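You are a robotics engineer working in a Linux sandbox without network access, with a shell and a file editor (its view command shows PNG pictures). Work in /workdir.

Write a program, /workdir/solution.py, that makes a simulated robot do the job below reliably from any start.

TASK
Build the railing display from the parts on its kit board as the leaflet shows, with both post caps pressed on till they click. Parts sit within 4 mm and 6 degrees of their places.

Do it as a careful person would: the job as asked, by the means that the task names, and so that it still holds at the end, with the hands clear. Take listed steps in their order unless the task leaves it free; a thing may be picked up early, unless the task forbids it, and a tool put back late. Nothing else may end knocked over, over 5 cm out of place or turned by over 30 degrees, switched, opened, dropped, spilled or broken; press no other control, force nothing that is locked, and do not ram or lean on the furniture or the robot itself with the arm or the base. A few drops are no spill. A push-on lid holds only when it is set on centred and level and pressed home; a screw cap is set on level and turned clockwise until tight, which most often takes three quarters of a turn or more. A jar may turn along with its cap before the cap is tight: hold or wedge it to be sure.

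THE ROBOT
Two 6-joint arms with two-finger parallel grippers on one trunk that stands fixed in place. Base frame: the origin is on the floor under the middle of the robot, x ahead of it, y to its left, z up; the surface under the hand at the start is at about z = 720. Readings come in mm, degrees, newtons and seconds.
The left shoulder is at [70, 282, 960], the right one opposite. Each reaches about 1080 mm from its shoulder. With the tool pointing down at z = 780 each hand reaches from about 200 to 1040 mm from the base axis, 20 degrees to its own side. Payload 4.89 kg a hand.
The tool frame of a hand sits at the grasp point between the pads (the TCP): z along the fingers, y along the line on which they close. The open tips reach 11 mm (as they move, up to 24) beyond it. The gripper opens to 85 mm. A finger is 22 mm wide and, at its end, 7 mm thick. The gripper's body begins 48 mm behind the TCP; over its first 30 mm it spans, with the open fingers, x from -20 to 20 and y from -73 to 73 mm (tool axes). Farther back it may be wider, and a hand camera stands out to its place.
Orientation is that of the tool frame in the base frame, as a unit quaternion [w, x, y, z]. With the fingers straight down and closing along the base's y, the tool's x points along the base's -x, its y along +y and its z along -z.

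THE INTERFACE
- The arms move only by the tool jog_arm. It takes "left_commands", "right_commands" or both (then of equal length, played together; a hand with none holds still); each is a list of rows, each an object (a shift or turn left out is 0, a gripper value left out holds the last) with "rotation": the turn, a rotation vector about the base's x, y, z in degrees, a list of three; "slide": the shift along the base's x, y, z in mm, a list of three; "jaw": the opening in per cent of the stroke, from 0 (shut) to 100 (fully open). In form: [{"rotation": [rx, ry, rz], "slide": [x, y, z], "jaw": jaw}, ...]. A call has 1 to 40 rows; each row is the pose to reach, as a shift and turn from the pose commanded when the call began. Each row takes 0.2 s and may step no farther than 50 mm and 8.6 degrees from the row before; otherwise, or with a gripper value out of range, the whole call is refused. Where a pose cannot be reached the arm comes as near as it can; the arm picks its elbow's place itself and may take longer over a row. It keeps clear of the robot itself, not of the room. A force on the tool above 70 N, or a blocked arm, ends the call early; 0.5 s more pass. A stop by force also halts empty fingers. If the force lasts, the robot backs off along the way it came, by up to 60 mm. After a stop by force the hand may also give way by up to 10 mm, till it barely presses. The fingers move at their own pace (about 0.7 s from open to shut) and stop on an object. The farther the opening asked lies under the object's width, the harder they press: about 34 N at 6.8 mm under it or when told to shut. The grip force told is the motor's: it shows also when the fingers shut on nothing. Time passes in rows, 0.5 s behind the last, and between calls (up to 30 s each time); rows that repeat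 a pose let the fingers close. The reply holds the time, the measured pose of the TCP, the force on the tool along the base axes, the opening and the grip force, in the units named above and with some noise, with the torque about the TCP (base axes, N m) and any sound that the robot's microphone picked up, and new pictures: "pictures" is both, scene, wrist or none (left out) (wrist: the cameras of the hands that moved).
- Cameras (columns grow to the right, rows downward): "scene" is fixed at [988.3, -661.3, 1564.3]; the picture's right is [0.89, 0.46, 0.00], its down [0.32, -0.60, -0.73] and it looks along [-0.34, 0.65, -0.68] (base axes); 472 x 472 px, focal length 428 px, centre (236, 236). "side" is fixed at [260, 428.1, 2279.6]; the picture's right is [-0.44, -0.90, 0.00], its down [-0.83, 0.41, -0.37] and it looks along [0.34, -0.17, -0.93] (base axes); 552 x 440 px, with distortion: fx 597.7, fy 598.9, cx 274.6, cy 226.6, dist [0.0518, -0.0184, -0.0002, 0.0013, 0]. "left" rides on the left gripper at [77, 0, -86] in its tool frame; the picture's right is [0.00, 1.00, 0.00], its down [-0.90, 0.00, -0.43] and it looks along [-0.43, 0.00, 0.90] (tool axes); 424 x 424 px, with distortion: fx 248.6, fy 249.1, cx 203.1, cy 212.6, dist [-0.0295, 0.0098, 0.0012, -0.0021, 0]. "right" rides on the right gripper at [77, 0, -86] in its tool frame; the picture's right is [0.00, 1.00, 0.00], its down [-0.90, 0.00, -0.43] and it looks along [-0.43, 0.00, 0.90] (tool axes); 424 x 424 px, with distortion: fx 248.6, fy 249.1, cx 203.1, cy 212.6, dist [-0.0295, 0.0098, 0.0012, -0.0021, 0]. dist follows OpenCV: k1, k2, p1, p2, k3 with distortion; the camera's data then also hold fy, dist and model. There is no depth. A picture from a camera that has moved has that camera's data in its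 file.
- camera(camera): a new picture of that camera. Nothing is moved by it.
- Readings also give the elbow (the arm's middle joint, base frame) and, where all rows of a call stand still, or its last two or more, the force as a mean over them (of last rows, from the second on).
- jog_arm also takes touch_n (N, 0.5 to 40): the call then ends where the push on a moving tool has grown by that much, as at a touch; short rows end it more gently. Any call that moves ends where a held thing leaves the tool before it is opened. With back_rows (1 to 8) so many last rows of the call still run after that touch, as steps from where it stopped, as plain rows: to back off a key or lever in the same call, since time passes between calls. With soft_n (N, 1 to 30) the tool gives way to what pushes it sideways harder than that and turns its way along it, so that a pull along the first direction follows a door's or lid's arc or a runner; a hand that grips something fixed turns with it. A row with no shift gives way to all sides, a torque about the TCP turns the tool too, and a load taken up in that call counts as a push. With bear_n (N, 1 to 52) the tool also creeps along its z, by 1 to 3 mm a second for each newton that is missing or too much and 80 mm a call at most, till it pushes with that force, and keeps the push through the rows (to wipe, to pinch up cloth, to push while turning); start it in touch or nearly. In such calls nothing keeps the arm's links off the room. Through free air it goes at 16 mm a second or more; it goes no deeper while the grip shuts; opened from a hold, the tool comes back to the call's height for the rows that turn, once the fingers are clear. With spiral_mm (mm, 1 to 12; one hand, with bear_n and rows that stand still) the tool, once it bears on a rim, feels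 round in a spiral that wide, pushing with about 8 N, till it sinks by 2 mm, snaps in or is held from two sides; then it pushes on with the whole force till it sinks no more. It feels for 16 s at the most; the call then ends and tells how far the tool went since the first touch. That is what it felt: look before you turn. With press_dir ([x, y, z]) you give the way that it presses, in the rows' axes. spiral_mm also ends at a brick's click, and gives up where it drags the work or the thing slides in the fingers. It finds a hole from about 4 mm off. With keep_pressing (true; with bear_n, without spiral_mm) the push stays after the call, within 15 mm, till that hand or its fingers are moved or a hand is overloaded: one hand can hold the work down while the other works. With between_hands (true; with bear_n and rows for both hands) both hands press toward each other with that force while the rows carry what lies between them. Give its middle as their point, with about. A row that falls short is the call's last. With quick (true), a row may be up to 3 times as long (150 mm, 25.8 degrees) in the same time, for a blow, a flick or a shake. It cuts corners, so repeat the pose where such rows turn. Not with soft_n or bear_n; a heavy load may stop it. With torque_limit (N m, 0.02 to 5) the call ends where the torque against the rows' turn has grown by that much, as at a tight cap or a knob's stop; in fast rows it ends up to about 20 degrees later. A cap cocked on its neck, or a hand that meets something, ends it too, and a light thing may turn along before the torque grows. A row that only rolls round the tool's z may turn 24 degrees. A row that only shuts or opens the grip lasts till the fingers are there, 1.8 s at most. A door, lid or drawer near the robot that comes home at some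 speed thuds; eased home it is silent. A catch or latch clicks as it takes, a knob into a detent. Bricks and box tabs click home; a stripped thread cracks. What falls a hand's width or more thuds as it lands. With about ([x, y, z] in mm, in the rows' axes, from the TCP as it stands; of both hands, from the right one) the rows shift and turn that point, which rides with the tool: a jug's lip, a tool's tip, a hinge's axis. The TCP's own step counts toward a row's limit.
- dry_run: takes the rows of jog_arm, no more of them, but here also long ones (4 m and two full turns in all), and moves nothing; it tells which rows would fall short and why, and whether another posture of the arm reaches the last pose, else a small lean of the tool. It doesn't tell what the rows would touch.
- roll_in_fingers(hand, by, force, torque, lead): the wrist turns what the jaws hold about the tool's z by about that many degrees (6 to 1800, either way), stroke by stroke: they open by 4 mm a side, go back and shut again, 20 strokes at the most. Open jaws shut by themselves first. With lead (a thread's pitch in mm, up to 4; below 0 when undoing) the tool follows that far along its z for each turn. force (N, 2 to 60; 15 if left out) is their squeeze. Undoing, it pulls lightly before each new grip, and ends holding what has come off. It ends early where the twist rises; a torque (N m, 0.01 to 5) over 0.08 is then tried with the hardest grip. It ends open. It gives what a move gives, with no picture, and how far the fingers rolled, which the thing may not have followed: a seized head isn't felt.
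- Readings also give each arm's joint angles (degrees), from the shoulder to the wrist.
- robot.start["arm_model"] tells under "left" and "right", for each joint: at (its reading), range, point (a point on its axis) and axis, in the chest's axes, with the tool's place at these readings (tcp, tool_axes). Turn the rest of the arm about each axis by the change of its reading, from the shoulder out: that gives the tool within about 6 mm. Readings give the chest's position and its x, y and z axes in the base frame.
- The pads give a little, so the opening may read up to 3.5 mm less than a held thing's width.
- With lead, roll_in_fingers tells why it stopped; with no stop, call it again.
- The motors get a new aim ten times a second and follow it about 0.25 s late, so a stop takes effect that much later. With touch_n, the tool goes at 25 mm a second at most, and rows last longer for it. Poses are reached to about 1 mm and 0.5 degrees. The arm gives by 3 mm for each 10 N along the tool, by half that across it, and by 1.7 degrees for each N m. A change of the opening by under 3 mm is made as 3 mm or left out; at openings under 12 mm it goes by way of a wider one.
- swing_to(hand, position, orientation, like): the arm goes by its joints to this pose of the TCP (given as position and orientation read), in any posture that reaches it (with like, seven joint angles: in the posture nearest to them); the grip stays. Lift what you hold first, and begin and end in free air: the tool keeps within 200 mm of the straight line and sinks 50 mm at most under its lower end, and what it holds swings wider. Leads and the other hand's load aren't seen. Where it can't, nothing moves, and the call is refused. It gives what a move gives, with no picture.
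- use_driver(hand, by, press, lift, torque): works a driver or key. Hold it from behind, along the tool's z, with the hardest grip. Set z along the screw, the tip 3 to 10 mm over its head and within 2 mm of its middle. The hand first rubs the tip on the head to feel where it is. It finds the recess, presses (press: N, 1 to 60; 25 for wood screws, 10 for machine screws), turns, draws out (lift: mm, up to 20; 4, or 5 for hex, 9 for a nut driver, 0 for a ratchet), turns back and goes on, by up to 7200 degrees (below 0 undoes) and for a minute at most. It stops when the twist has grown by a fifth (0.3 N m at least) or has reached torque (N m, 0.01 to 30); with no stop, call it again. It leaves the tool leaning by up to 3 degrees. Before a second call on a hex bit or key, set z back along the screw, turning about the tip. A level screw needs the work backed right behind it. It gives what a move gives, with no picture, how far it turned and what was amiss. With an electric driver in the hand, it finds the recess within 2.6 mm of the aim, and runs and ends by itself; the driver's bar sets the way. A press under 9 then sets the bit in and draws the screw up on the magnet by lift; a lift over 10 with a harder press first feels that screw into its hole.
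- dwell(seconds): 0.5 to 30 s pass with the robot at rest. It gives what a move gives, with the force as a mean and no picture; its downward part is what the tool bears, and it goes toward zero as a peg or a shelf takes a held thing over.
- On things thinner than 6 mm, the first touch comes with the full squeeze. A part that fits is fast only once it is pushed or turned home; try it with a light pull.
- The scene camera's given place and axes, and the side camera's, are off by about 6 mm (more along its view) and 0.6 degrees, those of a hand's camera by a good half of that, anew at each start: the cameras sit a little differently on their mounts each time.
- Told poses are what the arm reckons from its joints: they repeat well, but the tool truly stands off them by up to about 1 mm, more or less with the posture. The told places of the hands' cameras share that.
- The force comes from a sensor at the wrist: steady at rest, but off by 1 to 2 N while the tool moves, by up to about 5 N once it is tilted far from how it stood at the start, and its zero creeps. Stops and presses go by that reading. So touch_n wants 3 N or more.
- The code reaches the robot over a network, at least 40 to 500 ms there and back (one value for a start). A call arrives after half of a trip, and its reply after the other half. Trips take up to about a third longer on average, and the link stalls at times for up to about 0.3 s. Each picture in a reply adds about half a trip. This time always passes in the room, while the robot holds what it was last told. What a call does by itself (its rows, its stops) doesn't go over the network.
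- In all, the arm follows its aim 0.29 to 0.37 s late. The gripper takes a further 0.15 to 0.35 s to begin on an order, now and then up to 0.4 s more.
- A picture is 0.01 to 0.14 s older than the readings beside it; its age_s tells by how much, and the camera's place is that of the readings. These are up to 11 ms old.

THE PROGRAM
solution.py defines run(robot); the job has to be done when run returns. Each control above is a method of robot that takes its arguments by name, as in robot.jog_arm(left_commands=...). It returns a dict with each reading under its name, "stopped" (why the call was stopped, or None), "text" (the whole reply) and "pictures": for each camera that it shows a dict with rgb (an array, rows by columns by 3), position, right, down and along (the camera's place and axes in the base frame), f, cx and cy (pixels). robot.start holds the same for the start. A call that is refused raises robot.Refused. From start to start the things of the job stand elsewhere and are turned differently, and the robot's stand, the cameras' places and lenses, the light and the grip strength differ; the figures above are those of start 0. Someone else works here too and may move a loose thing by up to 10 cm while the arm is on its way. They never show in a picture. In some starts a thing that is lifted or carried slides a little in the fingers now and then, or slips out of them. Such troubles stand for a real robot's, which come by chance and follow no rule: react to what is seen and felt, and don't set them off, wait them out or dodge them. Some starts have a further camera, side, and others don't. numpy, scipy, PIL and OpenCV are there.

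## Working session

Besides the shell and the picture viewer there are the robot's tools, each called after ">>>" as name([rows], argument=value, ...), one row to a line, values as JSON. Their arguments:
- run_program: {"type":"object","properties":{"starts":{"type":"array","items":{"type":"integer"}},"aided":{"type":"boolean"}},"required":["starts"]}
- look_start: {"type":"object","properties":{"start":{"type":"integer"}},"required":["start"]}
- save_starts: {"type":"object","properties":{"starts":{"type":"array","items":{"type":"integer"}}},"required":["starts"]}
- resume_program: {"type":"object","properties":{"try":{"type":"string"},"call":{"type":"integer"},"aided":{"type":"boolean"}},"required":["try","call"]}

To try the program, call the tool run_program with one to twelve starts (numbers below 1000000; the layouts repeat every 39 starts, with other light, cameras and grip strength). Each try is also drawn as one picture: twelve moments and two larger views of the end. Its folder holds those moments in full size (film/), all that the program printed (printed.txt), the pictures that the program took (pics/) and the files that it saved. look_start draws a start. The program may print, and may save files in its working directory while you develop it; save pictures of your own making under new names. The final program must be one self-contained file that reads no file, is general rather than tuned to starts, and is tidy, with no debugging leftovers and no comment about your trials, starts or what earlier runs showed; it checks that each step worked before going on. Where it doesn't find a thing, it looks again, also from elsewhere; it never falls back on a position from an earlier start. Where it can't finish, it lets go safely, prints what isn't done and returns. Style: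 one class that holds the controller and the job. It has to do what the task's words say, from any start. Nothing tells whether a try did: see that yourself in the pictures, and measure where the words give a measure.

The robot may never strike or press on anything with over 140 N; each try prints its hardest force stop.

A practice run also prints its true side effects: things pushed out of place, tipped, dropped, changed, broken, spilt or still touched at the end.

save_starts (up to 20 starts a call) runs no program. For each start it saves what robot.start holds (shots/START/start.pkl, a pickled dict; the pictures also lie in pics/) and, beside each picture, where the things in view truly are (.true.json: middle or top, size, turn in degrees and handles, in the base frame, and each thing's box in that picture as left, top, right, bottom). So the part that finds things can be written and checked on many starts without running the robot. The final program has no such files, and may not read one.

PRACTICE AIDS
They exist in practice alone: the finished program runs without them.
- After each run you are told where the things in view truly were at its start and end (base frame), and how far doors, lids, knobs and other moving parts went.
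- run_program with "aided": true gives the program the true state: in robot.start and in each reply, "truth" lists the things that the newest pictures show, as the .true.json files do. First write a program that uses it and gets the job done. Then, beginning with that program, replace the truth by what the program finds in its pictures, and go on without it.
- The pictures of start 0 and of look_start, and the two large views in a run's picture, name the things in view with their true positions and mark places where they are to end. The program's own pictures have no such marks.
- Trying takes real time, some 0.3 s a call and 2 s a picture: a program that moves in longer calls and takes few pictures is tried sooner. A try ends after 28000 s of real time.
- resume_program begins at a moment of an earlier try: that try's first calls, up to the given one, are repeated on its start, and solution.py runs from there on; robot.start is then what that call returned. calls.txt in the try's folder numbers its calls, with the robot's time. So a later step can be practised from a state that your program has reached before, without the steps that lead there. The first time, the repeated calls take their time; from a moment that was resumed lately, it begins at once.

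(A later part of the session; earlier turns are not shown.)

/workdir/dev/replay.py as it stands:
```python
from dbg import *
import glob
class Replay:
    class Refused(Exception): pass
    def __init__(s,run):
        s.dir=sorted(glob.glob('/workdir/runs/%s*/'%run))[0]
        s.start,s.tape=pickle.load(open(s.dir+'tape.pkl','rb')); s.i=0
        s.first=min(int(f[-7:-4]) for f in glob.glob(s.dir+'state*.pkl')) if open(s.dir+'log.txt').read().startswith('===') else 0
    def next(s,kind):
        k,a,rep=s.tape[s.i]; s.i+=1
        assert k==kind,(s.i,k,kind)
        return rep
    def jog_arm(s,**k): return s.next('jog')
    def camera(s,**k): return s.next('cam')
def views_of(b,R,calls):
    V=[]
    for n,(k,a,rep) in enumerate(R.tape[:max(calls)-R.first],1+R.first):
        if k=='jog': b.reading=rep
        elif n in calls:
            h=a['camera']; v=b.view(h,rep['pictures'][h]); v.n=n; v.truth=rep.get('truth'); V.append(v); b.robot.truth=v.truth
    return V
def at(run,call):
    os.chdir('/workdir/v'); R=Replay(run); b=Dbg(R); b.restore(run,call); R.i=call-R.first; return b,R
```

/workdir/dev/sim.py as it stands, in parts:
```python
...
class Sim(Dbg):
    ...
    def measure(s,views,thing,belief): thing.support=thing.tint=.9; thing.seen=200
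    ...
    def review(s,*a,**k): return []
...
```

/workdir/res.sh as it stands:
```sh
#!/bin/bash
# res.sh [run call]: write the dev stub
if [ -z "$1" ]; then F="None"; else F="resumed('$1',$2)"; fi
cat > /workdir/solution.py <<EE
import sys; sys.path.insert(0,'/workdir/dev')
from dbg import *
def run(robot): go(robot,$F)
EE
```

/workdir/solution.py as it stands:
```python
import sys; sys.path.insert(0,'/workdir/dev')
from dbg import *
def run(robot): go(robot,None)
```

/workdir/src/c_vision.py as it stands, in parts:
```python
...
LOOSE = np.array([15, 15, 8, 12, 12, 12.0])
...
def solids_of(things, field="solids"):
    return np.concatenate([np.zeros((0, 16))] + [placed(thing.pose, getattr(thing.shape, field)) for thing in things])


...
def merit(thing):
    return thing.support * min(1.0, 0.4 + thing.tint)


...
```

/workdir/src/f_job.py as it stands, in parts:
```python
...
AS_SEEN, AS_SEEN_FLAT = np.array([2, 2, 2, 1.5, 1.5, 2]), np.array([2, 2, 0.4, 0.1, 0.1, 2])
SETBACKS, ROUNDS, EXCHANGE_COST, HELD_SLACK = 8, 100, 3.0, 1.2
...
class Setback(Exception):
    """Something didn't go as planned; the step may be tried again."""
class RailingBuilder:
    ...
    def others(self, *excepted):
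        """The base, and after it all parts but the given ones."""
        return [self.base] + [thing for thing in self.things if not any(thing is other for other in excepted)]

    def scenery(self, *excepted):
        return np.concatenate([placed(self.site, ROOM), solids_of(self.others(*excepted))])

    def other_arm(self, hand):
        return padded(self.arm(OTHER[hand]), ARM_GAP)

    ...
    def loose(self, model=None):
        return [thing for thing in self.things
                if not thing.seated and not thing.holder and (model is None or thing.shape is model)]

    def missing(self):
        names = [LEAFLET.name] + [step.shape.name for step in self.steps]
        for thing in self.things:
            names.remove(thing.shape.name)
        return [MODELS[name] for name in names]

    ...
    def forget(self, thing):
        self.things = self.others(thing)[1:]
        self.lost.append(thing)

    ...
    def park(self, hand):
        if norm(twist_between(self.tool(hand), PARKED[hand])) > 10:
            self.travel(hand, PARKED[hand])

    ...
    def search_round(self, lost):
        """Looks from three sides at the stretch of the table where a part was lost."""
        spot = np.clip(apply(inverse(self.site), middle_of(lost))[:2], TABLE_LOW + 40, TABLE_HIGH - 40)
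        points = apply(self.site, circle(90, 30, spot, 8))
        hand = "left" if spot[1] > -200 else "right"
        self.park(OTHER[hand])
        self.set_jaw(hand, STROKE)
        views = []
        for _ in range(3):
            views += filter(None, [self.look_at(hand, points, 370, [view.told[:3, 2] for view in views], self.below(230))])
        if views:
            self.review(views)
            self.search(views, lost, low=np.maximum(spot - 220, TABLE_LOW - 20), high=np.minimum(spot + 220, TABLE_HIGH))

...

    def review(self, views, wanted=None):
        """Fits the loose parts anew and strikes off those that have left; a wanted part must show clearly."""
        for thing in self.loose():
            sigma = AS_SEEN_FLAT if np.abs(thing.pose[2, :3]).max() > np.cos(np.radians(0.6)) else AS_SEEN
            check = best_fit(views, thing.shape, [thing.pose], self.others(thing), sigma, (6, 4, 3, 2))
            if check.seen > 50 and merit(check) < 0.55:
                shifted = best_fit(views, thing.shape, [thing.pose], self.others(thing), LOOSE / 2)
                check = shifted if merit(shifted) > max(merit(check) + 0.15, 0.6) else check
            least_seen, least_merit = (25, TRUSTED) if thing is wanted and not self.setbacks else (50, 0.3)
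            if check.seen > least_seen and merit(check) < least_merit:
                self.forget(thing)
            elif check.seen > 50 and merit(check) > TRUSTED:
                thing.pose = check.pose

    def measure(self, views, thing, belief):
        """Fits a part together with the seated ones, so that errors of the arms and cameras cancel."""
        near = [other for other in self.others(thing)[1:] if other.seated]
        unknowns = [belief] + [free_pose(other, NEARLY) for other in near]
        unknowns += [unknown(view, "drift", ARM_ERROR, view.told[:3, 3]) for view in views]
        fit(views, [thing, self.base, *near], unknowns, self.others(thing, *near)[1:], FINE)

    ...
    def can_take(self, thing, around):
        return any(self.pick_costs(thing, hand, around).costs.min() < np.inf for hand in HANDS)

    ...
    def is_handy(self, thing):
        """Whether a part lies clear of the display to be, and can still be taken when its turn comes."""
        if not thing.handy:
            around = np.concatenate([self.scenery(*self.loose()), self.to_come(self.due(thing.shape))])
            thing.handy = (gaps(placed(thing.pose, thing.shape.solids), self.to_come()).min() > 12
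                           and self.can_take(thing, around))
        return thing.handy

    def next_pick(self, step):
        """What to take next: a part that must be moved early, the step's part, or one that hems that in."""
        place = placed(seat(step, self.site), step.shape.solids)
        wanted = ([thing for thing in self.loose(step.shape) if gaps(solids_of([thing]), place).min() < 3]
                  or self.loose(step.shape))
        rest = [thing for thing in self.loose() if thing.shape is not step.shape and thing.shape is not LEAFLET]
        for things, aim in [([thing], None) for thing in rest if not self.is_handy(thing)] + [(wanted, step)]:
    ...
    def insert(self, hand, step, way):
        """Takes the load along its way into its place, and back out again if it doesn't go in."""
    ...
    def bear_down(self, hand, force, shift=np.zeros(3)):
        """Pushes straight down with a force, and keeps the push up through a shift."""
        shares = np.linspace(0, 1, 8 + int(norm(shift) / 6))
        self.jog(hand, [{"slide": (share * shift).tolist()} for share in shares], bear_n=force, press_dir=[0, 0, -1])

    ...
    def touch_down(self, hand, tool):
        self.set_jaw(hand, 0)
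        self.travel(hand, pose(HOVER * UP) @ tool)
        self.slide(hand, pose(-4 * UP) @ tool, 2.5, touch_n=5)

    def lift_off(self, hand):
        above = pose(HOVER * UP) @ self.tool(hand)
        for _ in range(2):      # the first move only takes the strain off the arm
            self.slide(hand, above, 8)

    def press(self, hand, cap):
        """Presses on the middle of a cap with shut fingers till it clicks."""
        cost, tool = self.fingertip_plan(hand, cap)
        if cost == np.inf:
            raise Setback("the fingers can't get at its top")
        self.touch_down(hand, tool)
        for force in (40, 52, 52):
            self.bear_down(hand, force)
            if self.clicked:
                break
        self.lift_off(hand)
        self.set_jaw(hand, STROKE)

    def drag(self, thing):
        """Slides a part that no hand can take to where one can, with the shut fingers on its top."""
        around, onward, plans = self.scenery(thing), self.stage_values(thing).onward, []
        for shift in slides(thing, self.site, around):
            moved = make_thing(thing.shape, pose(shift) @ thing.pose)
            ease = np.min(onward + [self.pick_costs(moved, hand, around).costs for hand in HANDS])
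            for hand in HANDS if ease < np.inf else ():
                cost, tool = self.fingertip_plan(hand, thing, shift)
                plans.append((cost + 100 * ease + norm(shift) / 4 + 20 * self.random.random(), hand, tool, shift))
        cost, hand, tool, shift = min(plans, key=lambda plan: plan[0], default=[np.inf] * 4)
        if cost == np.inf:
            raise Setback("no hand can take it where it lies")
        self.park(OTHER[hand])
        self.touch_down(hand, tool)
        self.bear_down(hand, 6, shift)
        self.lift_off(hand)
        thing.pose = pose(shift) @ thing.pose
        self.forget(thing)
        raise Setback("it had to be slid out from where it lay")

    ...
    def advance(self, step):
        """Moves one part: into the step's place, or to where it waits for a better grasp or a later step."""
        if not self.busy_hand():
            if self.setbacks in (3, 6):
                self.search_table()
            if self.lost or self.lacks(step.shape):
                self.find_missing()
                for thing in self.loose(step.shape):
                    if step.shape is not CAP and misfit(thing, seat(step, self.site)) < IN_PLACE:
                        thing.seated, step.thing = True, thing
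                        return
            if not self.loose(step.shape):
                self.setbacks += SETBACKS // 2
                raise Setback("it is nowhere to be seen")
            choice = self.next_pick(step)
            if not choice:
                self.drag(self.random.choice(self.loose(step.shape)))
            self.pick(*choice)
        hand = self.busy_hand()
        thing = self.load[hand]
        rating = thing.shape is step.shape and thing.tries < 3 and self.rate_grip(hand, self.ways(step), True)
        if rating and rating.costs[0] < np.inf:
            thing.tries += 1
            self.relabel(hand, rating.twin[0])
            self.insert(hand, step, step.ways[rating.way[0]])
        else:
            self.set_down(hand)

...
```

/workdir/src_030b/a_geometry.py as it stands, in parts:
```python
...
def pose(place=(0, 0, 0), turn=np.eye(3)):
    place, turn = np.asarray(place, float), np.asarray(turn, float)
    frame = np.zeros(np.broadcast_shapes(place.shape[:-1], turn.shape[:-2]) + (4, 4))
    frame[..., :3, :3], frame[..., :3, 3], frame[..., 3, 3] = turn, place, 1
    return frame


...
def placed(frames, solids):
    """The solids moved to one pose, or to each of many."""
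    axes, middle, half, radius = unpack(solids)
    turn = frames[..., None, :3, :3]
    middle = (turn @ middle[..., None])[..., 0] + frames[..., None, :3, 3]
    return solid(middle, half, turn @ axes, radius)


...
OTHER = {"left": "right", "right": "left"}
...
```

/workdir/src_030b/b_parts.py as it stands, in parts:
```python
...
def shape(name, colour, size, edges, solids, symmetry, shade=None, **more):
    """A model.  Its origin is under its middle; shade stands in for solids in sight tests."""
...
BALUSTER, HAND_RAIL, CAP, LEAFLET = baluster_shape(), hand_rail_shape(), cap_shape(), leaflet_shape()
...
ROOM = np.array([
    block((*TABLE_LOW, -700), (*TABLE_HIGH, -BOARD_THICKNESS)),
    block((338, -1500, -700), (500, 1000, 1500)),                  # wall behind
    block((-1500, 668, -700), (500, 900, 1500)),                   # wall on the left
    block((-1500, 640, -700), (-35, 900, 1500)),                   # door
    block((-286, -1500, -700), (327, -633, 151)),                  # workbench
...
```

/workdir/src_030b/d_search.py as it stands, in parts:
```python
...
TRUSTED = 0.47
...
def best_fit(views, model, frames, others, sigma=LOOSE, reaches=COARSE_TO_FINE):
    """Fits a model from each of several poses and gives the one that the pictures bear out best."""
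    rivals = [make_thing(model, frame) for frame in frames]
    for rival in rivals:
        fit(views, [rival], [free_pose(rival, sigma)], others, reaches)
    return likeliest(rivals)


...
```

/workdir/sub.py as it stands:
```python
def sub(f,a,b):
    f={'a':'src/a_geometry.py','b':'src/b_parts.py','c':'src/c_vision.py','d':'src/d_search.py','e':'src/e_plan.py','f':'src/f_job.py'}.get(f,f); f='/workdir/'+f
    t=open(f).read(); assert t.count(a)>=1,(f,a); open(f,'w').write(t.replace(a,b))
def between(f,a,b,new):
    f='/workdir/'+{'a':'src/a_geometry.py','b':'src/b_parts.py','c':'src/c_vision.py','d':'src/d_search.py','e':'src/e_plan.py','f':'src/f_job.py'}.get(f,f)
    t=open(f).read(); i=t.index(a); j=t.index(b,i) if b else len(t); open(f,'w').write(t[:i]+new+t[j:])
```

```bash
cd /workdir && cat src/c_vision.py
```

```text
from b_parts import *  # BUILD


# ---------------------------------------------------------------------------- pictures

TABLE_Z = 720.0
PINE_TINT = np.array([4.8, 0.23, 0.40])
OPPONENTS = np.array([[0.33, 0.34, 0.33], [0.8, 0.0, -0.8], [0.5, -1.0, 0.5]], np.float32)
COARSE_TO_FINE, FINE = (9, 6, 4, 3, 2, 2), (4, 3, 2, 2)

# Standard deviations of a pose before it is fitted: three shifts, then three turns.
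LOOSE = np.array([15, 15, 8, 12, 12, 12.0])
RESTING = np.array([10, 10, 0.3, 0.05, 0.05, 10.0])
NEARLY = np.array([0.8, 0.8, 0.6, 0.1, 0.1, 0.2])
FIXED = np.array([0.1, 0.1, 0.1, 0.01, 0.01, 0.02])
ARM_ERROR = np.array([0.7, 0.7, 0.5, 0.06, 0.06, 0.06])
MOUNT_ERROR = np.array([4, 4, 4, 0.5, 0.5, 0.5])


def make_thing(model, frame):
    return Record(shape=model, pose=frame, holder=None, seated=False, handy=False, way_out=None, moves=0, tries=0,
                  support=0.0, tint=0.0, seen=0.0)


def make_view(picture, hand, mount, robot):
    """A picture with its camera, the mount's correction and the robot's solids at that time."""
    left, _, right = np.linalg.svd(np.array([picture["right"], picture["down"], picture["along"]]).T)
    rgb = picture["rgb"].astype(np.float32)
    logs = np.log(cv2.GaussianBlur(rgb, (0, 0), 0.9) + 2)
    return Record(
        hand=hand, mount=mount, robot=robot, told=pose(picture["position"], left @ right), drift=np.eye(4),
        focus=np.array([picture["f"], picture.get("fy", picture["f"])]),
        centre=np.array([picture["cx"], picture["cy"]]), lens=np.array(picture.get("dist", np.zeros(5))),
        size=np.array(rgb.shape[1::-1]), shades=cv2.GaussianBlur(255 * (rgb / 255) ** 0.8 @ OPPONENTS.T, (0, 0), 0.6),
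        tints=np.dstack([logs[..., 1], logs[..., 0] - logs[..., 1], logs[..., 1] - logs[..., 2]]),
        pine=PINE_TINT, classes=None)


def camera_pose(view):
    return view.drift @ view.told @ view.mount.pose


def project(view, camera, points):
    """Pixels of points, and whether they fall inside the picture."""
    local = (points - camera[:3, 3]) @ camera[:3, :3]
    depth = np.maximum(local[..., 2], 5)
    x, y = local[..., 0] / depth, local[..., 1] / depth
    square = np.minimum(x * x + y * y, 2.5)
    k1, k2, p1, p2, k3 = view.lens
    bulge = 1 + square * (k1 + square * (k2 + square * k3))
    pixels = np.stack([x * bulge + 2 * p1 * x * y + p2 * (square + 2 * x * x),
                       y * bulge + 2 * p2 * x * y + p1 * (square + 2 * y * y)], -1) * view.focus + view.centre
    return pixels, (depth > 20) & (pixels > 4).all(-1) & (pixels < view.size - 5).all(-1)


def sample(image, pixels, method=cv2.INTER_LINEAR):
    pixels = pixels.astype(np.float32)
    return cv2.remap(image, pixels[..., 0], pixels[..., 1], method, borderMode=cv2.BORDER_REPLICATE)


def balance(view, site, scenery, fallback):
    """Takes the kit board's colour in this picture as the reference for all other colours."""
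    grid = np.array(list(product(np.linspace(-0.9, 0.9, 14), np.linspace(-0.97, 0.97, 40))))
    points = apply(site, np.c_[BOARD_MIDDLE + BOARD_HALF * grid, np.ones(len(grid))])
    camera = camera_pose(view)
    pixels, inside = project(view, camera, points)
    inside[inside] = ~hidden(points[inside], camera[:3, 3], np.concatenate([scenery, view.robot]))
    view.pine, view.classes = fallback, None
    if inside.sum() >= 25:
        view.pine = np.median(sample(view.tints, pixels[None, inside])[0], 0)


def colour_classes(view):
    """How well each pixel goes with each of the kit's colours, from 0 to 1."""
    if view.classes is None:
        light, red, yellow = np.moveaxis((view.tints - view.pine).astype(np.float32), -1, 0)

        def ramp(value, no, yes):
            return np.clip((value - no) / (yes - no), 0, 1)

        grey = ramp(red, 0.2, 0.1) * ramp(light, -1.2, -0.8)
        view.classes = [
            grey * ramp(yellow + 0.45 * red, -0.05, -0.17),
            ramp(light, -0.6, -1.0) * ramp(red - 0.3 * yellow, 0.38, 0.22),
            ramp(red + yellow, 0.35, 0.55) * ramp(red, 0.15, 0.28) * ramp(yellow, 0.0, 0.12),
            grey * ramp(yellow + 0.45 * red, -0.02, -0.12),
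            ramp(red, 0.0, 0.1) * ramp(red, 0.42, 0.3) * ramp(yellow, -0.2, -0.08) * ramp(yellow, 0.35, 0.22)
            * ramp(light, -0.1, -0.3) * ramp(light, -1.3, -1.0),
            ramp(np.hypot(red, yellow), 0.22, 0.1) * ramp(light, -0.8, -0.4)]
    return view.classes


def class_at(view, colours, pixels):
    """For rows of pixels, how well each row goes with the colour that is expected of it."""
    values = np.zeros(pixels.shape[:2], np.float32)
    for colour in np.unique(colours):
        values[colours == colour] = sample(colour_classes(view)[colour], pixels[colours == colour])
    return values


# ---------------------------------------------------------------------------- fitting models


def visible_edges(view, thing, scenery):
    """The edge samples of a thing that this view shows, with their weights and outward sides."""
    model, camera = thing.shape, camera_pose(view)
    local = inverse(thing.pose) @ camera
    pixels, shown = project(view, local, model.points)
    sight = local[:3, 3] - model.points
    distance = norm(sight, axis=1)
    normal = unit(np.cross(sight, model.tangents))
    widths = np.einsum("nij,nj->ni", model.across, normal) * (1, -1) * (view.focus[0] / distance)[:, None]
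    facing = widths > 0
    outline = facing[:, 0] != facing[:, 1]
    shown &= np.where(model.smooth, outline, facing.any(1))
    shown &= np.abs(np.sum(sight * model.tangents, 1)) < 0.96 * distance
    index = np.nonzero(shown)[0]
    solids = np.concatenate([placed(thing.pose, model.shade), scenery, view.robot])
    index = index[~hidden(apply(thing.pose, model.points[index]), camera[:3, 3], solids)]
    narrowest = np.where(facing, widths, np.inf).min(1)
    weight = np.where(model.smooth, 1.0, np.clip(narrowest / 3, 0.15, 1)) * np.where(outline, 1.0, 0.6)
    inward = np.where(facing[:, :1], normal, -normal)
    return Record(index=index, weight=weight[index], outline=outline[index], inward=inward[index])


def match_edges(view, thing, edges, reach):
    """Looks across each model edge for the picture's edge, up to reach pixels away."""
    model = thing.shape
    local = inverse(thing.pose) @ camera_pose(view)
    points = model.points[edges.index]
    pixels = project(view, local, points)[0]
    along = unit(project(view, local, points + 0.3 * model.tangents[edges.index])[0] - pixels)
    normal = along[:, ::-1] * (1, -1)
    normal *= np.sign(np.sum(normal * (project(view, local, points + 0.3 * edges.inward)[0] - pixels), 1))[:, None]
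    steps = np.arange(-2 * reach - 4, 2 * reach + 5) / 2
    line = pixels[:, None] + normal[:, None] * steps[:, None]
    profile = sum(sample(view.shades, line + k * along[:, None], cv2.INTER_CUBIC) for k in (-1.5, 0, 1.5)) / 3
    slope = norm(profile[:, 4:-2] - profile[:, 2:-4], axis=2)
    tint = class_at(view, model.colours[edges.index], line)
    inner, outer = tint[:, 8:], tint[:, :-8]
    likely = 0.5 + inner * np.where(edges.outline[:, None], 1.3 - outer, 0.5)
    middle, steps = slope[:, 1:-1], steps[4:-4]
    peak = (middle >= slope[:, :-2]) & (middle > slope[:, 2:]) & (middle > 2)
    merit = peak * np.sqrt(np.minimum(middle, 30)) * likely * np.exp(-0.5 * (steps / (0.6 * reach)) ** 2)
    rows, best = np.arange(len(points)), merit.argmax(1)
    before, top, after = slope[rows, best], slope[rows, best + 1], slope[rows, best + 2]
    offset = steps[best] + np.clip(0.25 * (before - after) / np.minimum(before - 2 * top + after, -1e-6), -0.3, 0.3)
    strength = np.where(peak[rows, best], np.minimum(top / 9, 1), 0)
    return Record(points=points, normal=normal, target=pixels + normal * offset[:, None], offset=offset,
                  weight=edges.weight * strength, tint=inner[:, 2 * reach])


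def edge_equations(view, thing, match):
    """Misses in pixels, the points, and how each miss changes as its point moves."""
    camera = camera_pose(view)
    points = apply(thing.pose, match.points)
    local = (points - camera[:3, 3]) @ camera[:3, :3]
    pull = match.normal * view.focus / local[:, 2:]
    pull = np.c_[pull, -np.sum(pull * local[:, :2], 1) / local[:, 2]] @ camera[:3, :3].T
    return np.sum((project(view, camera, points)[0] - match.target) * match.normal, 1), points, pull


def unknown(owner, field, sigma, pivot, axes=np.eye(3)):
    """A pose to be fitted, with how far it may be from its present value along the given axes."""
    start = getattr(owner, field)
    scale = np.kron(np.eye(2), axes.T) / sigma[:, None]
    return Record(owner=owner, field=field, start=start, pivot=np.asarray(pivot, float), belief=scale.T @ scale)


def free_pose(thing, sigma, axes=np.eye(3), pivot=None):
    item = unknown(thing, "pose", sigma, thing.shape.middle if pivot is None else pivot, axes)
    if thing.shape.name in ("support", "baluster"):
        item.belief[3:, 3:] += 100 * np.outer(thing.pose[:3, 2], thing.pose[:3, 2])
    return item


def fit(views, things, unknowns, others, reaches=COARSE_TO_FINE):
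    """Adjusts poses of things, drifts of views and camera mounts till models and pictures agree.

    The other things only hide what is behind them.  Leaves on each thing how well it fits.
    """
    slot = {id(item.owner): 6 * i for i, item in enumerate(unknowns)}
    pairs = []
    for level, reach in enumerate(reaches):
        if level in (0, len(reaches) - 3):
            pairs = edge_pairs(views, things, others)
        matches = [match_edges(view, thing, edges, reach) for view, thing, edges in pairs]
        for _ in range(2):
            matrix, vector = np.zeros((6 * len(unknowns),) * 2), np.zeros(6 * len(unknowns))
            pivots = [apply(getattr(item.owner, item.field), item.pivot) for item in unknowns]
            for i, item in enumerate(unknowns):
                part = slice(6 * i, 6 * i + 6)
                matrix[part, part] = item.belief
                vector[part] = item.belief @ twist_between(item.start, getattr(item.owner, item.field), item.pivot)
            for (view, thing, _), match in zip(pairs, matches):
                miss, points, pull = edge_equations(view, thing, match)
                told = view.drift @ view.told
                movers = [(thing, points, pull), (view, points, -pull),
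                          (view.mount, apply(inverse(told), points), -pull @ told[:3, :3])]
                columns, slopes = [], []
                for owner, where, way in movers:
                    if id(owner) in slot:
                        first = slot[id(owner)]
                        columns += range(first, first + 6)
                        slopes += [way, np.radians(np.cross(where - pivots[first // 6], way))]
                if columns:
                    slopes = np.hstack(slopes)
                    weighted = slopes.T * (match.weight / (1 + (miss / (0.22 * reach)) ** 2))
                    matrix[np.ix_(columns, columns)] += weighted @ slopes
                    vector[columns] += weighted @ miss
            step = -np.linalg.solve(matrix, vector).reshape(-1, 6)
            for item, twist, pivot in zip(unknowns, step, pivots):
                setattr(item.owner, item.field, nudge(getattr(item.owner, item.field), twist, pivot))
    judge(pairs, things)


def solids_of(things, field="solids"):
    return np.concatenate([np.zeros((0, 16))] + [placed(thing.pose, getattr(thing.shape, field)) for thing in things])


def edge_pairs(views, things, others):
    pairs = []
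    for thing in things:
        scenery = solids_of([other for other in [*things, *others] if other is not thing], "shade")
        for view in views:
            edges = visible_edges(view, thing, scenery)
            if len(edges.index) >= 6:
                pairs.append((view, thing, edges))
    return pairs


def judge(pairs, things, slack=0.8):
    """Notes on each thing how much of it was seen, and how well edges and colours bear it out."""
    for thing in things:
        totals = np.zeros(3)
        for view, owner, edges in pairs:
            if owner is thing:
                match = match_edges(view, thing, edges, max(2, int(2 * slack)))
                totals += (edges.weight.sum(), match.weight @ np.exp(-0.5 * (match.offset / slack) ** 2),
                           edges.weight @ match.tint)
        thing.seen, (thing.support, thing.tint) = totals[0], totals[1:] / (totals[0] + 5)


def merit(thing):
    return thing.support * min(1.0, 0.4 + thing.tint)


def likeliest(rivals, lead=0.0):
    """Of rival fits, the one with the most edges that are borne out nearly as well as the best one's.

    Fits that show few edges set no standard.  The first one starts with a lead, and in doubt a
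    part is taken to be the right way up.
    """
    most = max(rival.seen * merit(rival) for rival in rivals)
    par = 0.72 * max(merit(rival) for rival in rivals if rival.seen * merit(rival) >= 0.5 * most)
    return max(rivals, key=lambda rival: (merit(rival) - par + 0.01 * rival.pose[2, 2]) * rival.seen + lead * (rival is rivals[0]))
```

```bash
cd /workdir && cat src/d_search.py; cp -r src src_031
```

```text
from c_vision import *  # BUILD


# ---------------------------------------------------------------------------- finding the parts

CELL, LAYER, MARGIN = 4.0, 6.0, 64
LEVELS = (PLATE, 0.0, -BOARD_THICKNESS)
TRUSTED = 0.47
MODELS = {model.name: model for model in
          (BASE, COLLAR, SLEEVE, SUPPORT, BOTTOM_RAIL, GUIDE_RAIL, BALUSTER, HAND_RAIL, CAP, LEAFLET)}


def pixel_weights(view, site, known):
    """Maps of the pixels that no known thing fills, and of those with only table or board behind."""
    camera = camera_pose(view)
    eye = camera[:3, 3]
    pixels = np.stack(np.meshgrid(*(np.arange(2, size, 4) for size in view.size)), -1)
    rays = np.dstack([(pixels - view.centre) / view.focus, np.ones(pixels.shape[:2])]) @ camera[:3, :3].T
    rays = (rays / np.maximum(-rays[..., 2:], 0.2)).reshape(-1, 3)
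    ground = eye + rays * (eye[2] - site[2, 3] - 4)
    table = apply(inverse(site), ground + rays * (4 + BOARD_THICKNESS))[:, :2]
    plain = ((table > TABLE_LOW) & (table < TABLE_HIGH)).all(1) & ~hidden(ground, eye, placed(site, ROOM))
    clear = ~hidden(ground, eye, np.concatenate([known, view.robot]), -2.5)
    return [cv2.resize(mask.reshape(pixels.shape[:2]).astype(np.float32), tuple(view.size)) for mask in (clear, plain)]


def flat_grid(low, high):
    xs, ys = np.arange(low[0], high[0], CELL), np.arange(low[1], high[1], CELL)
    return np.stack([*np.meshgrid(xs, ys, indexing="ij"), np.zeros((len(xs), len(ys)))], -1)


def ground_level(places):
    """The height of the base's plate, the board or the table under places in site axes."""
    return np.select([(np.abs(places[..., :2]) < BASE.size[:2] / 2).all(-1),
                      (np.abs(places[..., :2] - BOARD_MIDDLE) < BOARD_HALF).all(-1)], LEVELS[:2], LEVELS[2])


def colour_volume(views, weights, site, grid, colour):
    """A function that tells, for a layer above a flat grid, how surely the colour fills each cell."""
    images = [np.dstack([colour_classes(view)[colour] * clear * (0.4 + 0.6 * plain), clear])
              for view, (clear, plain) in zip(views, weights)]

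    @lru_cache(maxsize=None)
    def layer(number):
        total = np.zeros(grid.shape[:2] + (2,), np.float32)
        for view, image in zip(views, images):
            pixels, inside = project(view, inverse(site) @ camera_pose(view), grid + number * LAYER * UP)
            total += sample(image, pixels) * inside[..., None]
        return np.pad(total[..., 0] / (total[..., 1] + 0.3), MARGIN)

    return layer


def resting(model, turn, level):
    """The pose with that turn, the middle over the origin and the lowest point at that level."""
    x, y, _ = turn @ model.middle
    return pose((-x, -y, level - (model.points[model.colours == model.colour] @ turn.T)[:, 2].min()), turn)


def stances(model, tilted):
    """Groups of ways in which a part may stand or lie flat, or else lean, as far as its outline tells them apart."""
    def headings(first, last, step):
        return rot("z", np.arange(first, last, step))

    if not tilted:
        lying = rot("x", 90)
        return {"base": [headings(-45, 46, 5)],
                "collar": [headings(0, 90, 10), headings(0, 180, 15) @ lying],
                "cap": [headings(0, 90, 15), headings(0, 180, 20) @ lying],
                "support": [[np.eye(3)], headings(0, 180, 20) @ lying],
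                "baluster": [[np.eye(3)], headings(0, 180, 5) @ lying],
                "sleeve": [headings(0, 90, 15), headings(0, 180, 5) @ lying]
                }.get(model.name, [headings(0, 180, 3), headings(0, 180, 3) @ lying])
    upright = rot("y", 90 * (model.size[0] > 100))
    spins = headings(0, 90, 90 if len(model.symmetry) > 4 else 30 if model is SLEEVE else 45)
    step = {"sleeve": 11, "baluster": 6}.get(model.name, 7 if model.size[0] > 100 else 22)
    return [[heading @ rot("x", lean) @ spin @ upright for spin in spins
             for heading in headings(0, 360, 360 / round(360 * np.sin(np.radians(lean)) / step))]
            for lean in np.arange(step if upright[0, 0] > 0.5 else 27, 89, step)]


def thinned(points, count):
    """So many of the points, spread evenly."""
    chosen, distance = [], np.full(len(points), np.inf)
    for _ in range(min(count, len(points))):
        chosen.append(distance.argmax())
        distance = np.minimum(distance, norm(points - points[chosen[-1]], axis=1))
    return points[chosen]


@lru_cache(maxsize=None)
def templates(name, tilted):
    """For each stance of a part: the cells that it fills, and cells just beside it."""
    model = MODELS[name]
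    own = model.colours == model.colour
    skin = np.concatenate([(model.points[own, None] + model.across[own] * share).reshape(-1, 3)
                           for share in (0.1, 0.3, 0.5)])
    body = thinned(skin, 130)
    ways = rot("z", np.arange(0, 360, 45))[:, :, 0]
    groups = []
    for group in stances(model, tilted):
        groups.append([])
        for turn in group:
            stance = resting(model, turn, 0)
            inside = apply(stance, body)
            beside = (inside[:, None] + 11 * ways).reshape(-1, 3)
            beside = beside[gaps(solid(beside, (0, 0, 0)), placed(stance, model.solids), 10) > 7]
            cells = [np.round(points / (CELL, CELL, LAYER)).astype(int) for points in (inside, thinned(beside, 110))]
            groups[-1].append((stance, *cells))
    return groups


def coarse_search(layer, grid, site, model, count, tilted=False):
    """The likeliest poses of a part in each group of stances, from the colour alone."""
    rows, columns = grid.shape[:2]
    ground = ground_level(grid) * (model is not BASE)

    def mean(cells, level):
        total = np.zeros((rows, columns), np.float32)
        for i, j, k in cells + (MARGIN, MARGIN, round(level / LAYER)):
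            total += layer(k)[i:i + rows, j:j + columns]
        return total / len(cells)

    found = []
    for group in templates(model.name, tilted):
        best, which = np.zeros((rows, columns), np.float32), np.zeros((rows, columns), int)
        for (number, (_, inside, beside)), level in product(enumerate(group), np.unique(ground)):
            score = (mean(inside, level) - 0.7 * mean(beside, level)) * (ground == level)
            which[score > best] = number
            best = np.maximum(best, score)
        for _ in range(count):
            cell = np.unravel_index(best.argmax(), best.shape)
            stance = group[which[cell]][0]
            if best[cell] > 0.08:
                found.append(site @ pose(grid[cell] + ground[cell] * UP) @ stance)
            best[(np.abs((grid - grid[cell]) @ stance[:3, :3]) < np.maximum(0.35 * model.size, 20)).all(2)] = 0
    return found


def look_alikes(model):
    """Poses, relative to a fitted one, in which the part has much the same outline."""
    if model is SLEEVE:
        return turns(4, model.size[2])
    rolls = {"bottom rail": [0, 90, 180, 270], "hand rail": [0, 180], "guide rail": [0, 90],
             "cap": [0, 180]}.get(model.name, [0])
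    return pose(model.middle, rot("x", rolls)) @ pose(-model.middle)


def middle_of(thing):
    return apply(thing.pose, thing.shape.middle)


def best_fit(views, model, frames, others, sigma=LOOSE, reaches=COARSE_TO_FINE):
    """Fits a model from each of several poses and gives the one that the pictures bear out best."""
    rivals = [make_thing(model, frame) for frame in frames]
    for rival in rivals:
        fit(views, [rival], [free_pose(rival, sigma)], others, reaches)
    return likeliest(rivals)


def settled(views, thing, site, others):
    """A part that was found nearly flat on the board or the table, put exactly flat on it."""
    local = inverse(site) @ thing.pose
    axis = np.abs(local[2, :3]).argmax()
    normal = local[:3, axis] * np.sign(local[2, axis])
    x, y, _ = apply(local, thing.shape.middle)
    turn = Rotation.from_rotvec(np.cross(normal, UP)).as_matrix() @ local[:3, :3]
    lowest = apply(local, thing.shape.points)[:, 2].min()
    level = min(LEVELS, key=lambda height: abs(height - lowest))
    if angle_between(normal, UP) > 5 or abs(level - lowest) > 5:
        return thing
    flat = best_fit(views, thing.shape, [site @ pose((x, y, 0)) @ resting(thing.shape, turn, level)], others, RESTING, FINE)
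    return flat if flat.support > 0.93 * thing.support else thing


def refined(views, thing, site, others):
    """The best of the poses next to a fitted one: shifted or rolled a little, then its look-alikes."""
    model = thing.shape
    axis = model.size.argmax() if model.size.max() > 100 else 2
    for _ in range(2):
        if thing.support < 0.75:
            twists = [np.eye(6)[axis] * shift for shift in (0, -14, 14)] + [np.eye(6)[3 + axis] * turn for turn in (-20, 20)]
            thing = best_fit(views, model, [thing.pose @ nudge(np.eye(4), twist, model.middle) for twist in twists], others)
    thing = best_fit(views, model, thing.pose @ look_alikes(model), others, LOOSE, FINE)
    return settled(views, thing, site, others)


def clash(thing, site, others):
    """How far a part, as fitted, reaches into other things; negative where it floats clear of all."""
    if any(norm(middle_of(other) - middle_of(thing)) < 0.5 * np.median(thing.shape.size) for other in others):
        return np.inf
    return -gaps(placed(thing.pose, thing.shape.solids), np.concatenate([placed(site, ROOM), solids_of(others)])).min()


def candidates(model, count, views, weights, site, grid, others, tilted):
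    """Fitted poses for a part that is neither inside other things nor in the air."""
    layer = colour_volume(views, weights, site, grid, model.colour)
    rough = [frame for frame in coarse_search(layer, grid, site, model, count + 2, tilted)
             if clash(make_thing(model, frame), site, others) < 25]
    found, distinct = [], []
    for thing in sorted((best_fit(views, model, [frame], others) for frame in rough), key=merit, reverse=True)[:8 * count]:
        if len(distinct) < count and merit(thing) > 0.12 and clash(thing, site, others + distinct) < 20:
            thing = refined(views, thing, site, others + distinct)
            if merit(thing) > TRUSTED and abs(clash(thing, site, others + distinct)) < 6 and thing.seen > 30:
                found.append(thing)
                if merit(thing) > 0.6:
                    distinct.append(thing)
    return found


def search(models, views, site, others, low=TABLE_LOW - 20, high=TABLE_HIGH):
    """Looks for a list of parts in a stretch of the table, for clear and flat ones first; what is found is masked."""
    wanted, found, grid = Counter(model.name for model in models), [], flat_grid(low, high)

    @lru_cache(maxsize=None)
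    def rivals(tilted, masked):
        known = others + found[:masked]
        solids = np.concatenate([placed(site, POSTS), solids_of(known[1:], "shade")])
        weights = [pixel_weights(view, site, solids) for view in views]
        return [thing for name, count in (+wanted).items()
                for thing in candidates(MODELS[name], count, views, weights, site, grid, known, tilted)]

    for demand, tilted in ((0.65, False), (0.6, False), (0.6, True), (0.53, False), (0.53, True), (TRUSTED, False)):
        for thing in sorted(rivals(tilted, len(found)), key=merit, reverse=True) if +wanted else ():
            if wanted[thing.shape.name] and merit(thing) > demand and clash(thing, site, others + found) < 6:
                wanted[thing.shape.name] -= 1
                found.append(thing)
    return found


def search_leaflet(views, site, others):
    """The leaflet, which leans back on its stand somewhere behind the board."""
    frames = [site @ pose((x, y, -7), rot("y", 30)) for x in (135, 170) for y in range(-400, 460, 20)]
    leaflet = best_fit(views, LEAFLET, frames, others, np.array([12, 12, 1, 0.1, 1, 4]))
    return [leaflet] if merit(leaflet) > TRUSTED and leaflet.seen > 30 else []


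def search_base(views):
    """The display's base: its dark plate gives the rough place, which is then shifted and turned."""
    def fitted(frame):
        base = make_thing(BASE, frame)
        drifts = [unknown(view, "drift", MOUNT_ERROR, view.told[:3, 3]) for view in views]
        fit(views, [base], [free_pose(base, RESTING * (4, 4, 4, 1, 1, 1)), *drifts], [], (14, 12, 9, 6, 4, 3, 3))
        for item in drifts:
            item.owner.drift = item.start
        return base

    level = pose((0, 0, TABLE_Z + BOARD_THICKNESS))
    weights = [(pixel_weights(view, level, view.robot)[0], 1.0) for view in views]
    grid = flat_grid((450, -500), (1250, 900))
    rough = coarse_search(colour_volume(views, weights, level, grid, WALNUT), grid, level, BASE, 4)
    best = max(map(fitted, rough), key=merit, default=make_thing(BASE, level))
    shifts, spins = pose(np.outer(np.arange(-125, 126, 25), (0, 1, 0))), pose(turn=rot("z", np.arange(-15, 16, 3)))
    for changes in (shifts, spins, shifts, spins):
        if best.support < 0.66:
            best = max(map(fitted, best.pose @ changes), key=merit)
    return best
```

```bash
cd /workdir && cat dev/t10.py; ls runs | tail -30; grep -n -B3 -A12 "GONE" runs/031_start119*/log.txt | cut -c1-260 | head -80
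```

```text
from sv import *
import re
for d in sorted(glob.glob('/workdir/runs/02[4-9]*')+glob.glob('/workdir/runs/03*')):
    run=d.split('/')[-1]; L=open(d+'/log.txt').read().split('\n'); calls=sorted(int(f[-7:-4]) for f in glob.glob(d+'/state*.pkl'))
    for i,l in enumerate(L):
        if 'no longer where' in l and l.startswith('PRINT'):
            n=int(re.search(r'call (\d+)',next(x for x in L[i:] if x.startswith('==='))) [1]); c=max(x for x in calls if x<n)
            j=max(k for k in range(i) if L[k].startswith('PICK'))
            if any(x.startswith('  missing') for x in L[max(k for k in range(i) if L[k].startswith('===')):i]): continue
            try: b,R=at(run,c); V=views_of(b,R,[n])
            except Exception as e: continue
            names=eval(L[i-1].split('GONE')[1]); found=[x for x in L[i:i+25] if x.startswith('  found')]
            for t in b.loose():
                if t.shape.name not in names: continue
                flat=np.abs(t.pose[2,:3]).max()>np.cos(np.radians(.6))
                c=best_fit(V,t.shape,[t.pose],b.others(t),AS_SEEN_FLAT if flat else AS_SEEN,(6,4,3,2))
                if c.seen<25 or merit(c)>.47: continue
                s=best_fit(V,t.shape,[t.pose],b.others(t),LOOSE/2); p=apply(inverse(b.site),middle_of(t))
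                mv=min([norm(np.array(re.search(r'at \[(.*?)\]',x)[1].split(),float)-p) for x in found if 'found '+t.shape.name in x] or [np.nan])
                print(run,t.shape.name,'W' if L[j].split(' at ')[0].endswith(t.shape.name) else '-','moved %.0f'%mv,'check %.2f %.2f %d'%(c.support,c.tint,c.seen),'shifted %.2f %.2f %d by %.0f'%(s.support,s.tint,s.seen,misfit(s,t.pose)))
028_start35
028_start36
029_start29
029_start30
029_start34
029_start43
030_start100
030_start101
030_start102
030_start103
030_start104
030_start105
030_start106
030_start107
030_start108
030_start109
030_start110
030_start111
031_start112
031_start113
031_start114
031_start115
031_start116
031_start117
031_start118
031_start119
031_start120
031_start121
031_start122
031_start147
163-   #142 t376 r n37  p[ 480.1 -399.6 1150.2] f[-0.1 -0.4  0.3] w68.3  
164-   #143 t377 l n1  jaw68 p[ 520.3  450.5 1100.1] f[0.1 0.  0.3] w68.3  
165-   #144 t382 l n19  p[727.1 452.1 882. ] f[-0.2 -1.1  2.7] w68.3  
166: review [] GONE ['sleeve', 'guide rail']
167-PRINT sleeve: the sleeve is no longer where it was; trying again
168-=== STEP sleeve [   0. -170.   28.] call 145 real 396 cpu 58
169-   #146 t384 l n1  jaw85 p[727.1 452.  882. ] f[-0.3 -1.4  2.8] w85.3  
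170-   #147 t390 l n20  p[ 662.7  296.2 1020.8] f[ 0.1  0.3 -0.7] w85.3  heard: thud, thud, thud
171-   #149 t395 l n18  p[ 581.1  558.5 1007.1] f[ 0.7 -1.7  1.6] w85.3  
172-   #151 t402 l n29  p[ 506.8  330.6 1025.1] f[ 0.9 -0.5 -0.5] w85.3  
173- review [('lea', array([ 0.6, -0.3, -2.3, -0.1,  2.1, -0. ])), ('bot', array([-2.7,  1.2,  0.4,  0. ,  0. ,  0. ])), ('cap', array([-1.4,  1.1, -0.3, -0. ,  0. ,  0.2])), ('sup', array([-1.4,  0.2, -0.2, -0.3, -0.3, -0. ]))]  []
174-  found guide rail at [-151.2    0.5   11.2] sup 0.75 tint 0.86 seen 306 
175-  missing ['sleeve'] cpu 71
176-   #153 t417 l n1  jaw85 p[ 506.9  330.5 1025. ] f[ 0.8 -0.4 -0.6] w85.3  
177-   #154 t419 l n8  p[ 579.3  204.5 1019.2] f[0.5 0.3 0.4] w85.3  
178-   #156 t426 l n24  p[ 704.9  256.9 1020.1] f[-0.4 -0.1  0.8] w85.3  
```

```bash
cd /workdir && cat > /tmp/p.py <<'E'
import sys; sys.path.insert(0,'/workdir')
from sub import *
sub('f','''    def scenery(self, *excepted):
        return np.concatenate([placed(self.site, ROOM), solids_of(self.others(*excepted))])
''','''    def scenery(self, *excepted):
        """What is to be kept clear of; a part that was lost from sight may still be where it was."""
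        unseen = [thing for thing in self.lost if not thing.holder]
        return np.concatenate([placed(self.site, ROOM), solids_of(self.others(*excepted) + unseen)])
''')
sub('f','''        for _ in range(3):
            if self.lost and self.missing():
                self.search_round(self.lost.pop(0))
''','''        for _, lost in zip(range(3), self.lost):
            if self.missing():
                self.search_round(lost)
''')
between('f','    def review(self','    def measure(self','''    def review(self, views, wanted=None):
        """Fits the loose parts anew and strikes off those that have left; a wanted part must show clearly."""
        gone = []
        for thing in self.loose():
            sigma = AS_SEEN_FLAT if np.abs(thing.pose[2, :3]).max() > np.cos(np.radians(0.6)) else AS_SEEN
            check = best_fit(views, thing.shape, [thing.pose], self.others(thing), sigma, (6, 4, 3, 2))
            if check.seen > 50 and merit(check) < 0.55:
                shifted = best_fit(views, thing.shape, [thing.pose], self.others(thing), LOOSE / 2)
                if shifted.support > max(check.support + 0.12, 0.62) and merit(shifted) > max(merit(check), TRUSTED):
                    check = shifted
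            unclear = thing is wanted and not self.setbacks and check.seen > 25 and check.support < TRUSTED
            if unclear or check.seen > 50 and merit(check) < 0.3:
                gone.append(thing)
            elif check.seen > 50 and merit(check) > TRUSTED:
                thing.pose = check.pose
        for thing in gone:
            self.forget(thing)

''')
sub('f','''        return thing.handy

''','''        return thing.handy

    def stranded(self):
        """The parts that no hand could take, even with all other loose ones out of the way."""
        return [thing for thing in self.loose() if thing.shape is not LEAFLET
                and not self.is_handy(thing) and not self.can_take(thing, self.scenery(*self.loose()))]

''')
sub('f','''"""Slides a part that no hand can take to where one can, with the shut fingers on its top."""''','''"""Slides a part that no hand can take to where one can, with the shut fingers on its top, if there is a way."""''')
sub('f','''        if cost == np.inf:
            raise Setback("no hand can take it where it lies")
        self.park(OTHER[hand])
        self.touch_down(hand, tool)
        self.bear_down(hand, 6, shift)
        self.lift_off(hand)
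        thing.pose = pose(shift) @ thing.pose
        self.forget(thing)
        raise Setback("it had to be slid out from where it lay")
''','''        if cost < np.inf:
            self.park(OTHER[hand])
            self.touch_down(hand, tool)
            self.bear_down(hand, 6, shift)
            self.lift_off(hand)
            thing.pose = pose(shift) @ thing.pose
            self.forget(thing)
            raise Setback(f"the {thing.shape.name} had to be slid out from where it lay")
''')
sub('f','''            choice = self.next_pick(step)
            if not choice:
                self.drag(self.random.choice(self.loose(step.shape)))
''','''            for thing in self.stranded() if self.setbacks < SETBACKS // 2 else ():
                self.drag(thing)
            choice = self.next_pick(step)
            if not choice:
                self.drag(self.random.choice(self.loose(step.shape)))
                raise Setback("no hand can take it where it lies")
''')
E
python /tmp/p.py && cat dev/sim.py | head -60; cd dev && timeout 500 python t10.py
```

```text
"""planner test with an ideal robot and no pictures"""
from replay import *
from tools import truth
class Fake:
    class Refused(Exception): pass
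    def __init__(s):
        s.T={h:PARKED[h].copy() for h in HANDS}; s.w=dict.fromkeys(HANDS,85.); s.t=0; s.start=s.rep(); s.width=None; s.heard=None
    def rep(s):
        r={'t':s.t,'stopped':None,'text':''}
        for h in HANDS:
            q=Rotation.from_matrix(s.T[h][:3,:3]).as_quat(); r[h+'_position']=s.T[h][:3,3].tolist(); r[h+'_orientation']=[q[3],*q[:3]]
            r[h+'_joint angles']=np.insert(solve_arm(h,s.T[h])[0],2,0); r[h+'_grip_width']=s.w[h]; r[h+'_force']=[0,0,0.]
        return r
    def jog_arm(s,**k):
        h='left' if 'left_commands' in k else 'right'; rows=k[h+'_commands']; r=rows[-1]; s.t+=.2*len(rows)+.8
        s.T[h]=nudge(s.T[h],np.r_[r.get('slide',[0,0,0]),r.get('rotation',[0,0,0])].astype(float),s.T[h][:3,3])
        if 'jaw' in r: s.w[h]=max(r['jaw']*.85,s.width or 0)
        out=s.rep()
        if 'bear_n' in k: out['heard']='snap'
        return out
class Sim(Dbg):
    def view(s,c,picture=None): return Record(told=s.tool(c)@pose(CAMERA_PLACE,rot('y',-CAMERA_SLANT)))
    def measure(s,views,thing,belief): thing.support=thing.tint=.9; thing.seen=200
    def measure_grip(s,*a): return True
    def review(s,*a,**k): return []
    def inspect(s,step,thing,*a): thing.seated,step.thing=True,thing; s.line+=' ' 
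    def save(s): pass
    def find_missing(s,*a): raise Setback('lost')
    def search_table(s): pass
    def pick(s,thing,hand,grasp,*a):
        s.line+='%s:%s%d'%(thing.shape.name[:3],hand[0],angle_between((thing.pose@grasp)[:3,2],-UP)); s.robot.r.width=float(jaw_widths(thing.shape,grasp)[0]); super().pick(thing,hand,grasp,*a); s.robot.r.width=None
    def set_down(s,h):
        th=s.load[h]; super().set_down(h); s.line+='>[%d %d %s]'%(*apply(inverse(s.site),middle_of(th))[:2],'up' if th.pose[2,2]>.5 else 'head' if th.pose[2,2]<-.5 else ('end' if abs(th.pose[2,0])>.7 else 'ly')+'%d'%np.degrees(np.arctan2(th.pose[1,2],th.pose[0,2])))
    def look_at(s,*a):
        v=super().look_at(*a)
        if v is None: s.line+='(blind)'
        return v
def tpose(t):
    m=MODELS[NM[t['name']]]; c=np.array(t['centre'],float)
    if t['tilt']>2 and m is SLEEVE and t['tilt']<60: R=rot('x',t['tilt'])@rot('z',t['yaw'])
    elif t['tilt']>60 and m is SLEEVE: R=rot('z',{-83:-5,16:16,0:0,92:2}.get(int(t['yaw']),0))@rot('y',90)@rot('z',{-83:-90,16:90,0:180,92:90}.get(int(t['yaw']),0))
    elif t['tilt']>60: R=rot('z',t['yaw'])@rot('x',90)
    else: R=rot('z',t['yaw'])
    if t['tilt']>60 and m is SLEEVE: c[2]={-83:759,0:757}.get(int(t['yaw']),748)
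    return make_thing(m,pose(c-R@(m.middle+([9,0,0] if m is SLEEVE else 0))+(UP*5 if 2<t['tilt']<30 and m is not SLEEVE else 0),R))
def make(i):
    os.makedirs('/tmp/w%d'%os.getpid(),exist_ok=True); os.chdir('/tmp/w%d'%os.getpid()); open('log.txt','w')
    b=Sim(Fake()); b.line=''
    class U(pickle.Unpickler):
        def persistent_load(_,n): return MODELS[n]
    if os.path.exists('/workdir/surv/%d.pkl'%i):
        S=U(open('/workdir/surv/%d.pkl'%i,'rb')).load(); b.base,b.things=S['base'],S['things']; b.line='* '
        for t in b.things: vars(t).update({k:v for k,v in vars(make_thing(t.shape,t.pose)).items() if k not in vars(t)})
    else:
        T=truth(i); from colstat import site as tsite; b.base=make_thing(BASE,tsite(T))
        b.things=[tpose(t) for t in T if t['name'] in NM]+[make_thing(LEAFLET,b.site@pose((134,385,-7),rot('y',30)))]
    for k,m in enumerate(b.missing()): b.line+='+'+m.name[:3]; b.things.append(make_thing(m,b.site@pose((-100,260+80*k,0))))
    return b
if __name__=='__main__':
    for i in map(int,sys.argv[1:]):
025_start20 cap W moved 68 check 0.19 0.51 80 shifted 0.27 0.57 81 by 8
026_start7 cap W moved 51 check 0.12 0.22 80 shifted 0.22 0.18 80 by 9
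028_start35 collar W moved 61 check 0.33 0.30 80 shifted 0.39 0.31 78 by 2
028_start36 cap W moved 11 check 0.14 0.61 85 shifted 0.31 0.62 83 by 10
030_start110 collar W moved 13 check 0.09 0.21 114 shifted 0.14 0.19 114 by 6
031_start113 collar W moved 97 check 0.24 0.20 80 shifted 0.29 0.20 78 by 5
031_start119 sleeve W moved nan check 0.55 0.40 160 shifted 0.70 0.41 153 by 3
031_start122 cap W moved 98 check 0.06 0.00 85 shifted 0.06 0.00 84 by 2
031_start147 bottom rail - moved 52 check 0.15 0.52 127 shifted 0.22 0.56 128 by 8
```

```bash
cd /workdir && ./res.sh 031_start120 36 && sed -n '/call 36/,+12p' runs/031_start120/log.txt | cut -c1-200 | head -30
```

```text
=== STEP collar [  0. 170.  28.] call 36 real 248 cpu 40
   #37 t115 l n1  jaw85 p[990.  293.5 800. ] f[ 0.4  0.2 -0.7] w84.8  
   #38 t118 l n10  p[ 908.2  270.3 1020.3] f[-0.2 -0.5 -0.4] w84.8  
   #40 t122 l n14  p[ 930.7  354.3 1019.3] f[-0.2  0.  -0.4] w84.8  
   #42 t128 l n22  p[ 888.8  113.6 1008.3] f[ 0.8 -0.3 -1.3] w84.8  
 review [('cap', array([ 0.2, -0.7, -0.5,  0.5, -1.1, -0.4]))]  []
  found cap at [127.4 112.9  11.5] sup 0.68 tint 0.83 seen 235 
  missing [] cpu 41
PICK left collar at [-44.  338.6   8.2] sup 0.86 tint 0.94 seen 350  grasp [ 0.  30.1 22.4] z [ 0.4 -0.2 -0.9] x [-0.8  0.4 -0.5]
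   #44 t130 l n1  jaw85 p[ 888.7  113.6 1008.2] f[ 0.7 -0.1 -1.4] w84.8  
   #45 t136 l n25  p[762.3 552.1 812.8] f[ 0.6 -0.1 -0.5] w84.8  
 review []  []
   #47 t138 l n1  p[770.3 549.4 801.3] f[0.5 1.2 0.4] w84.8  
```

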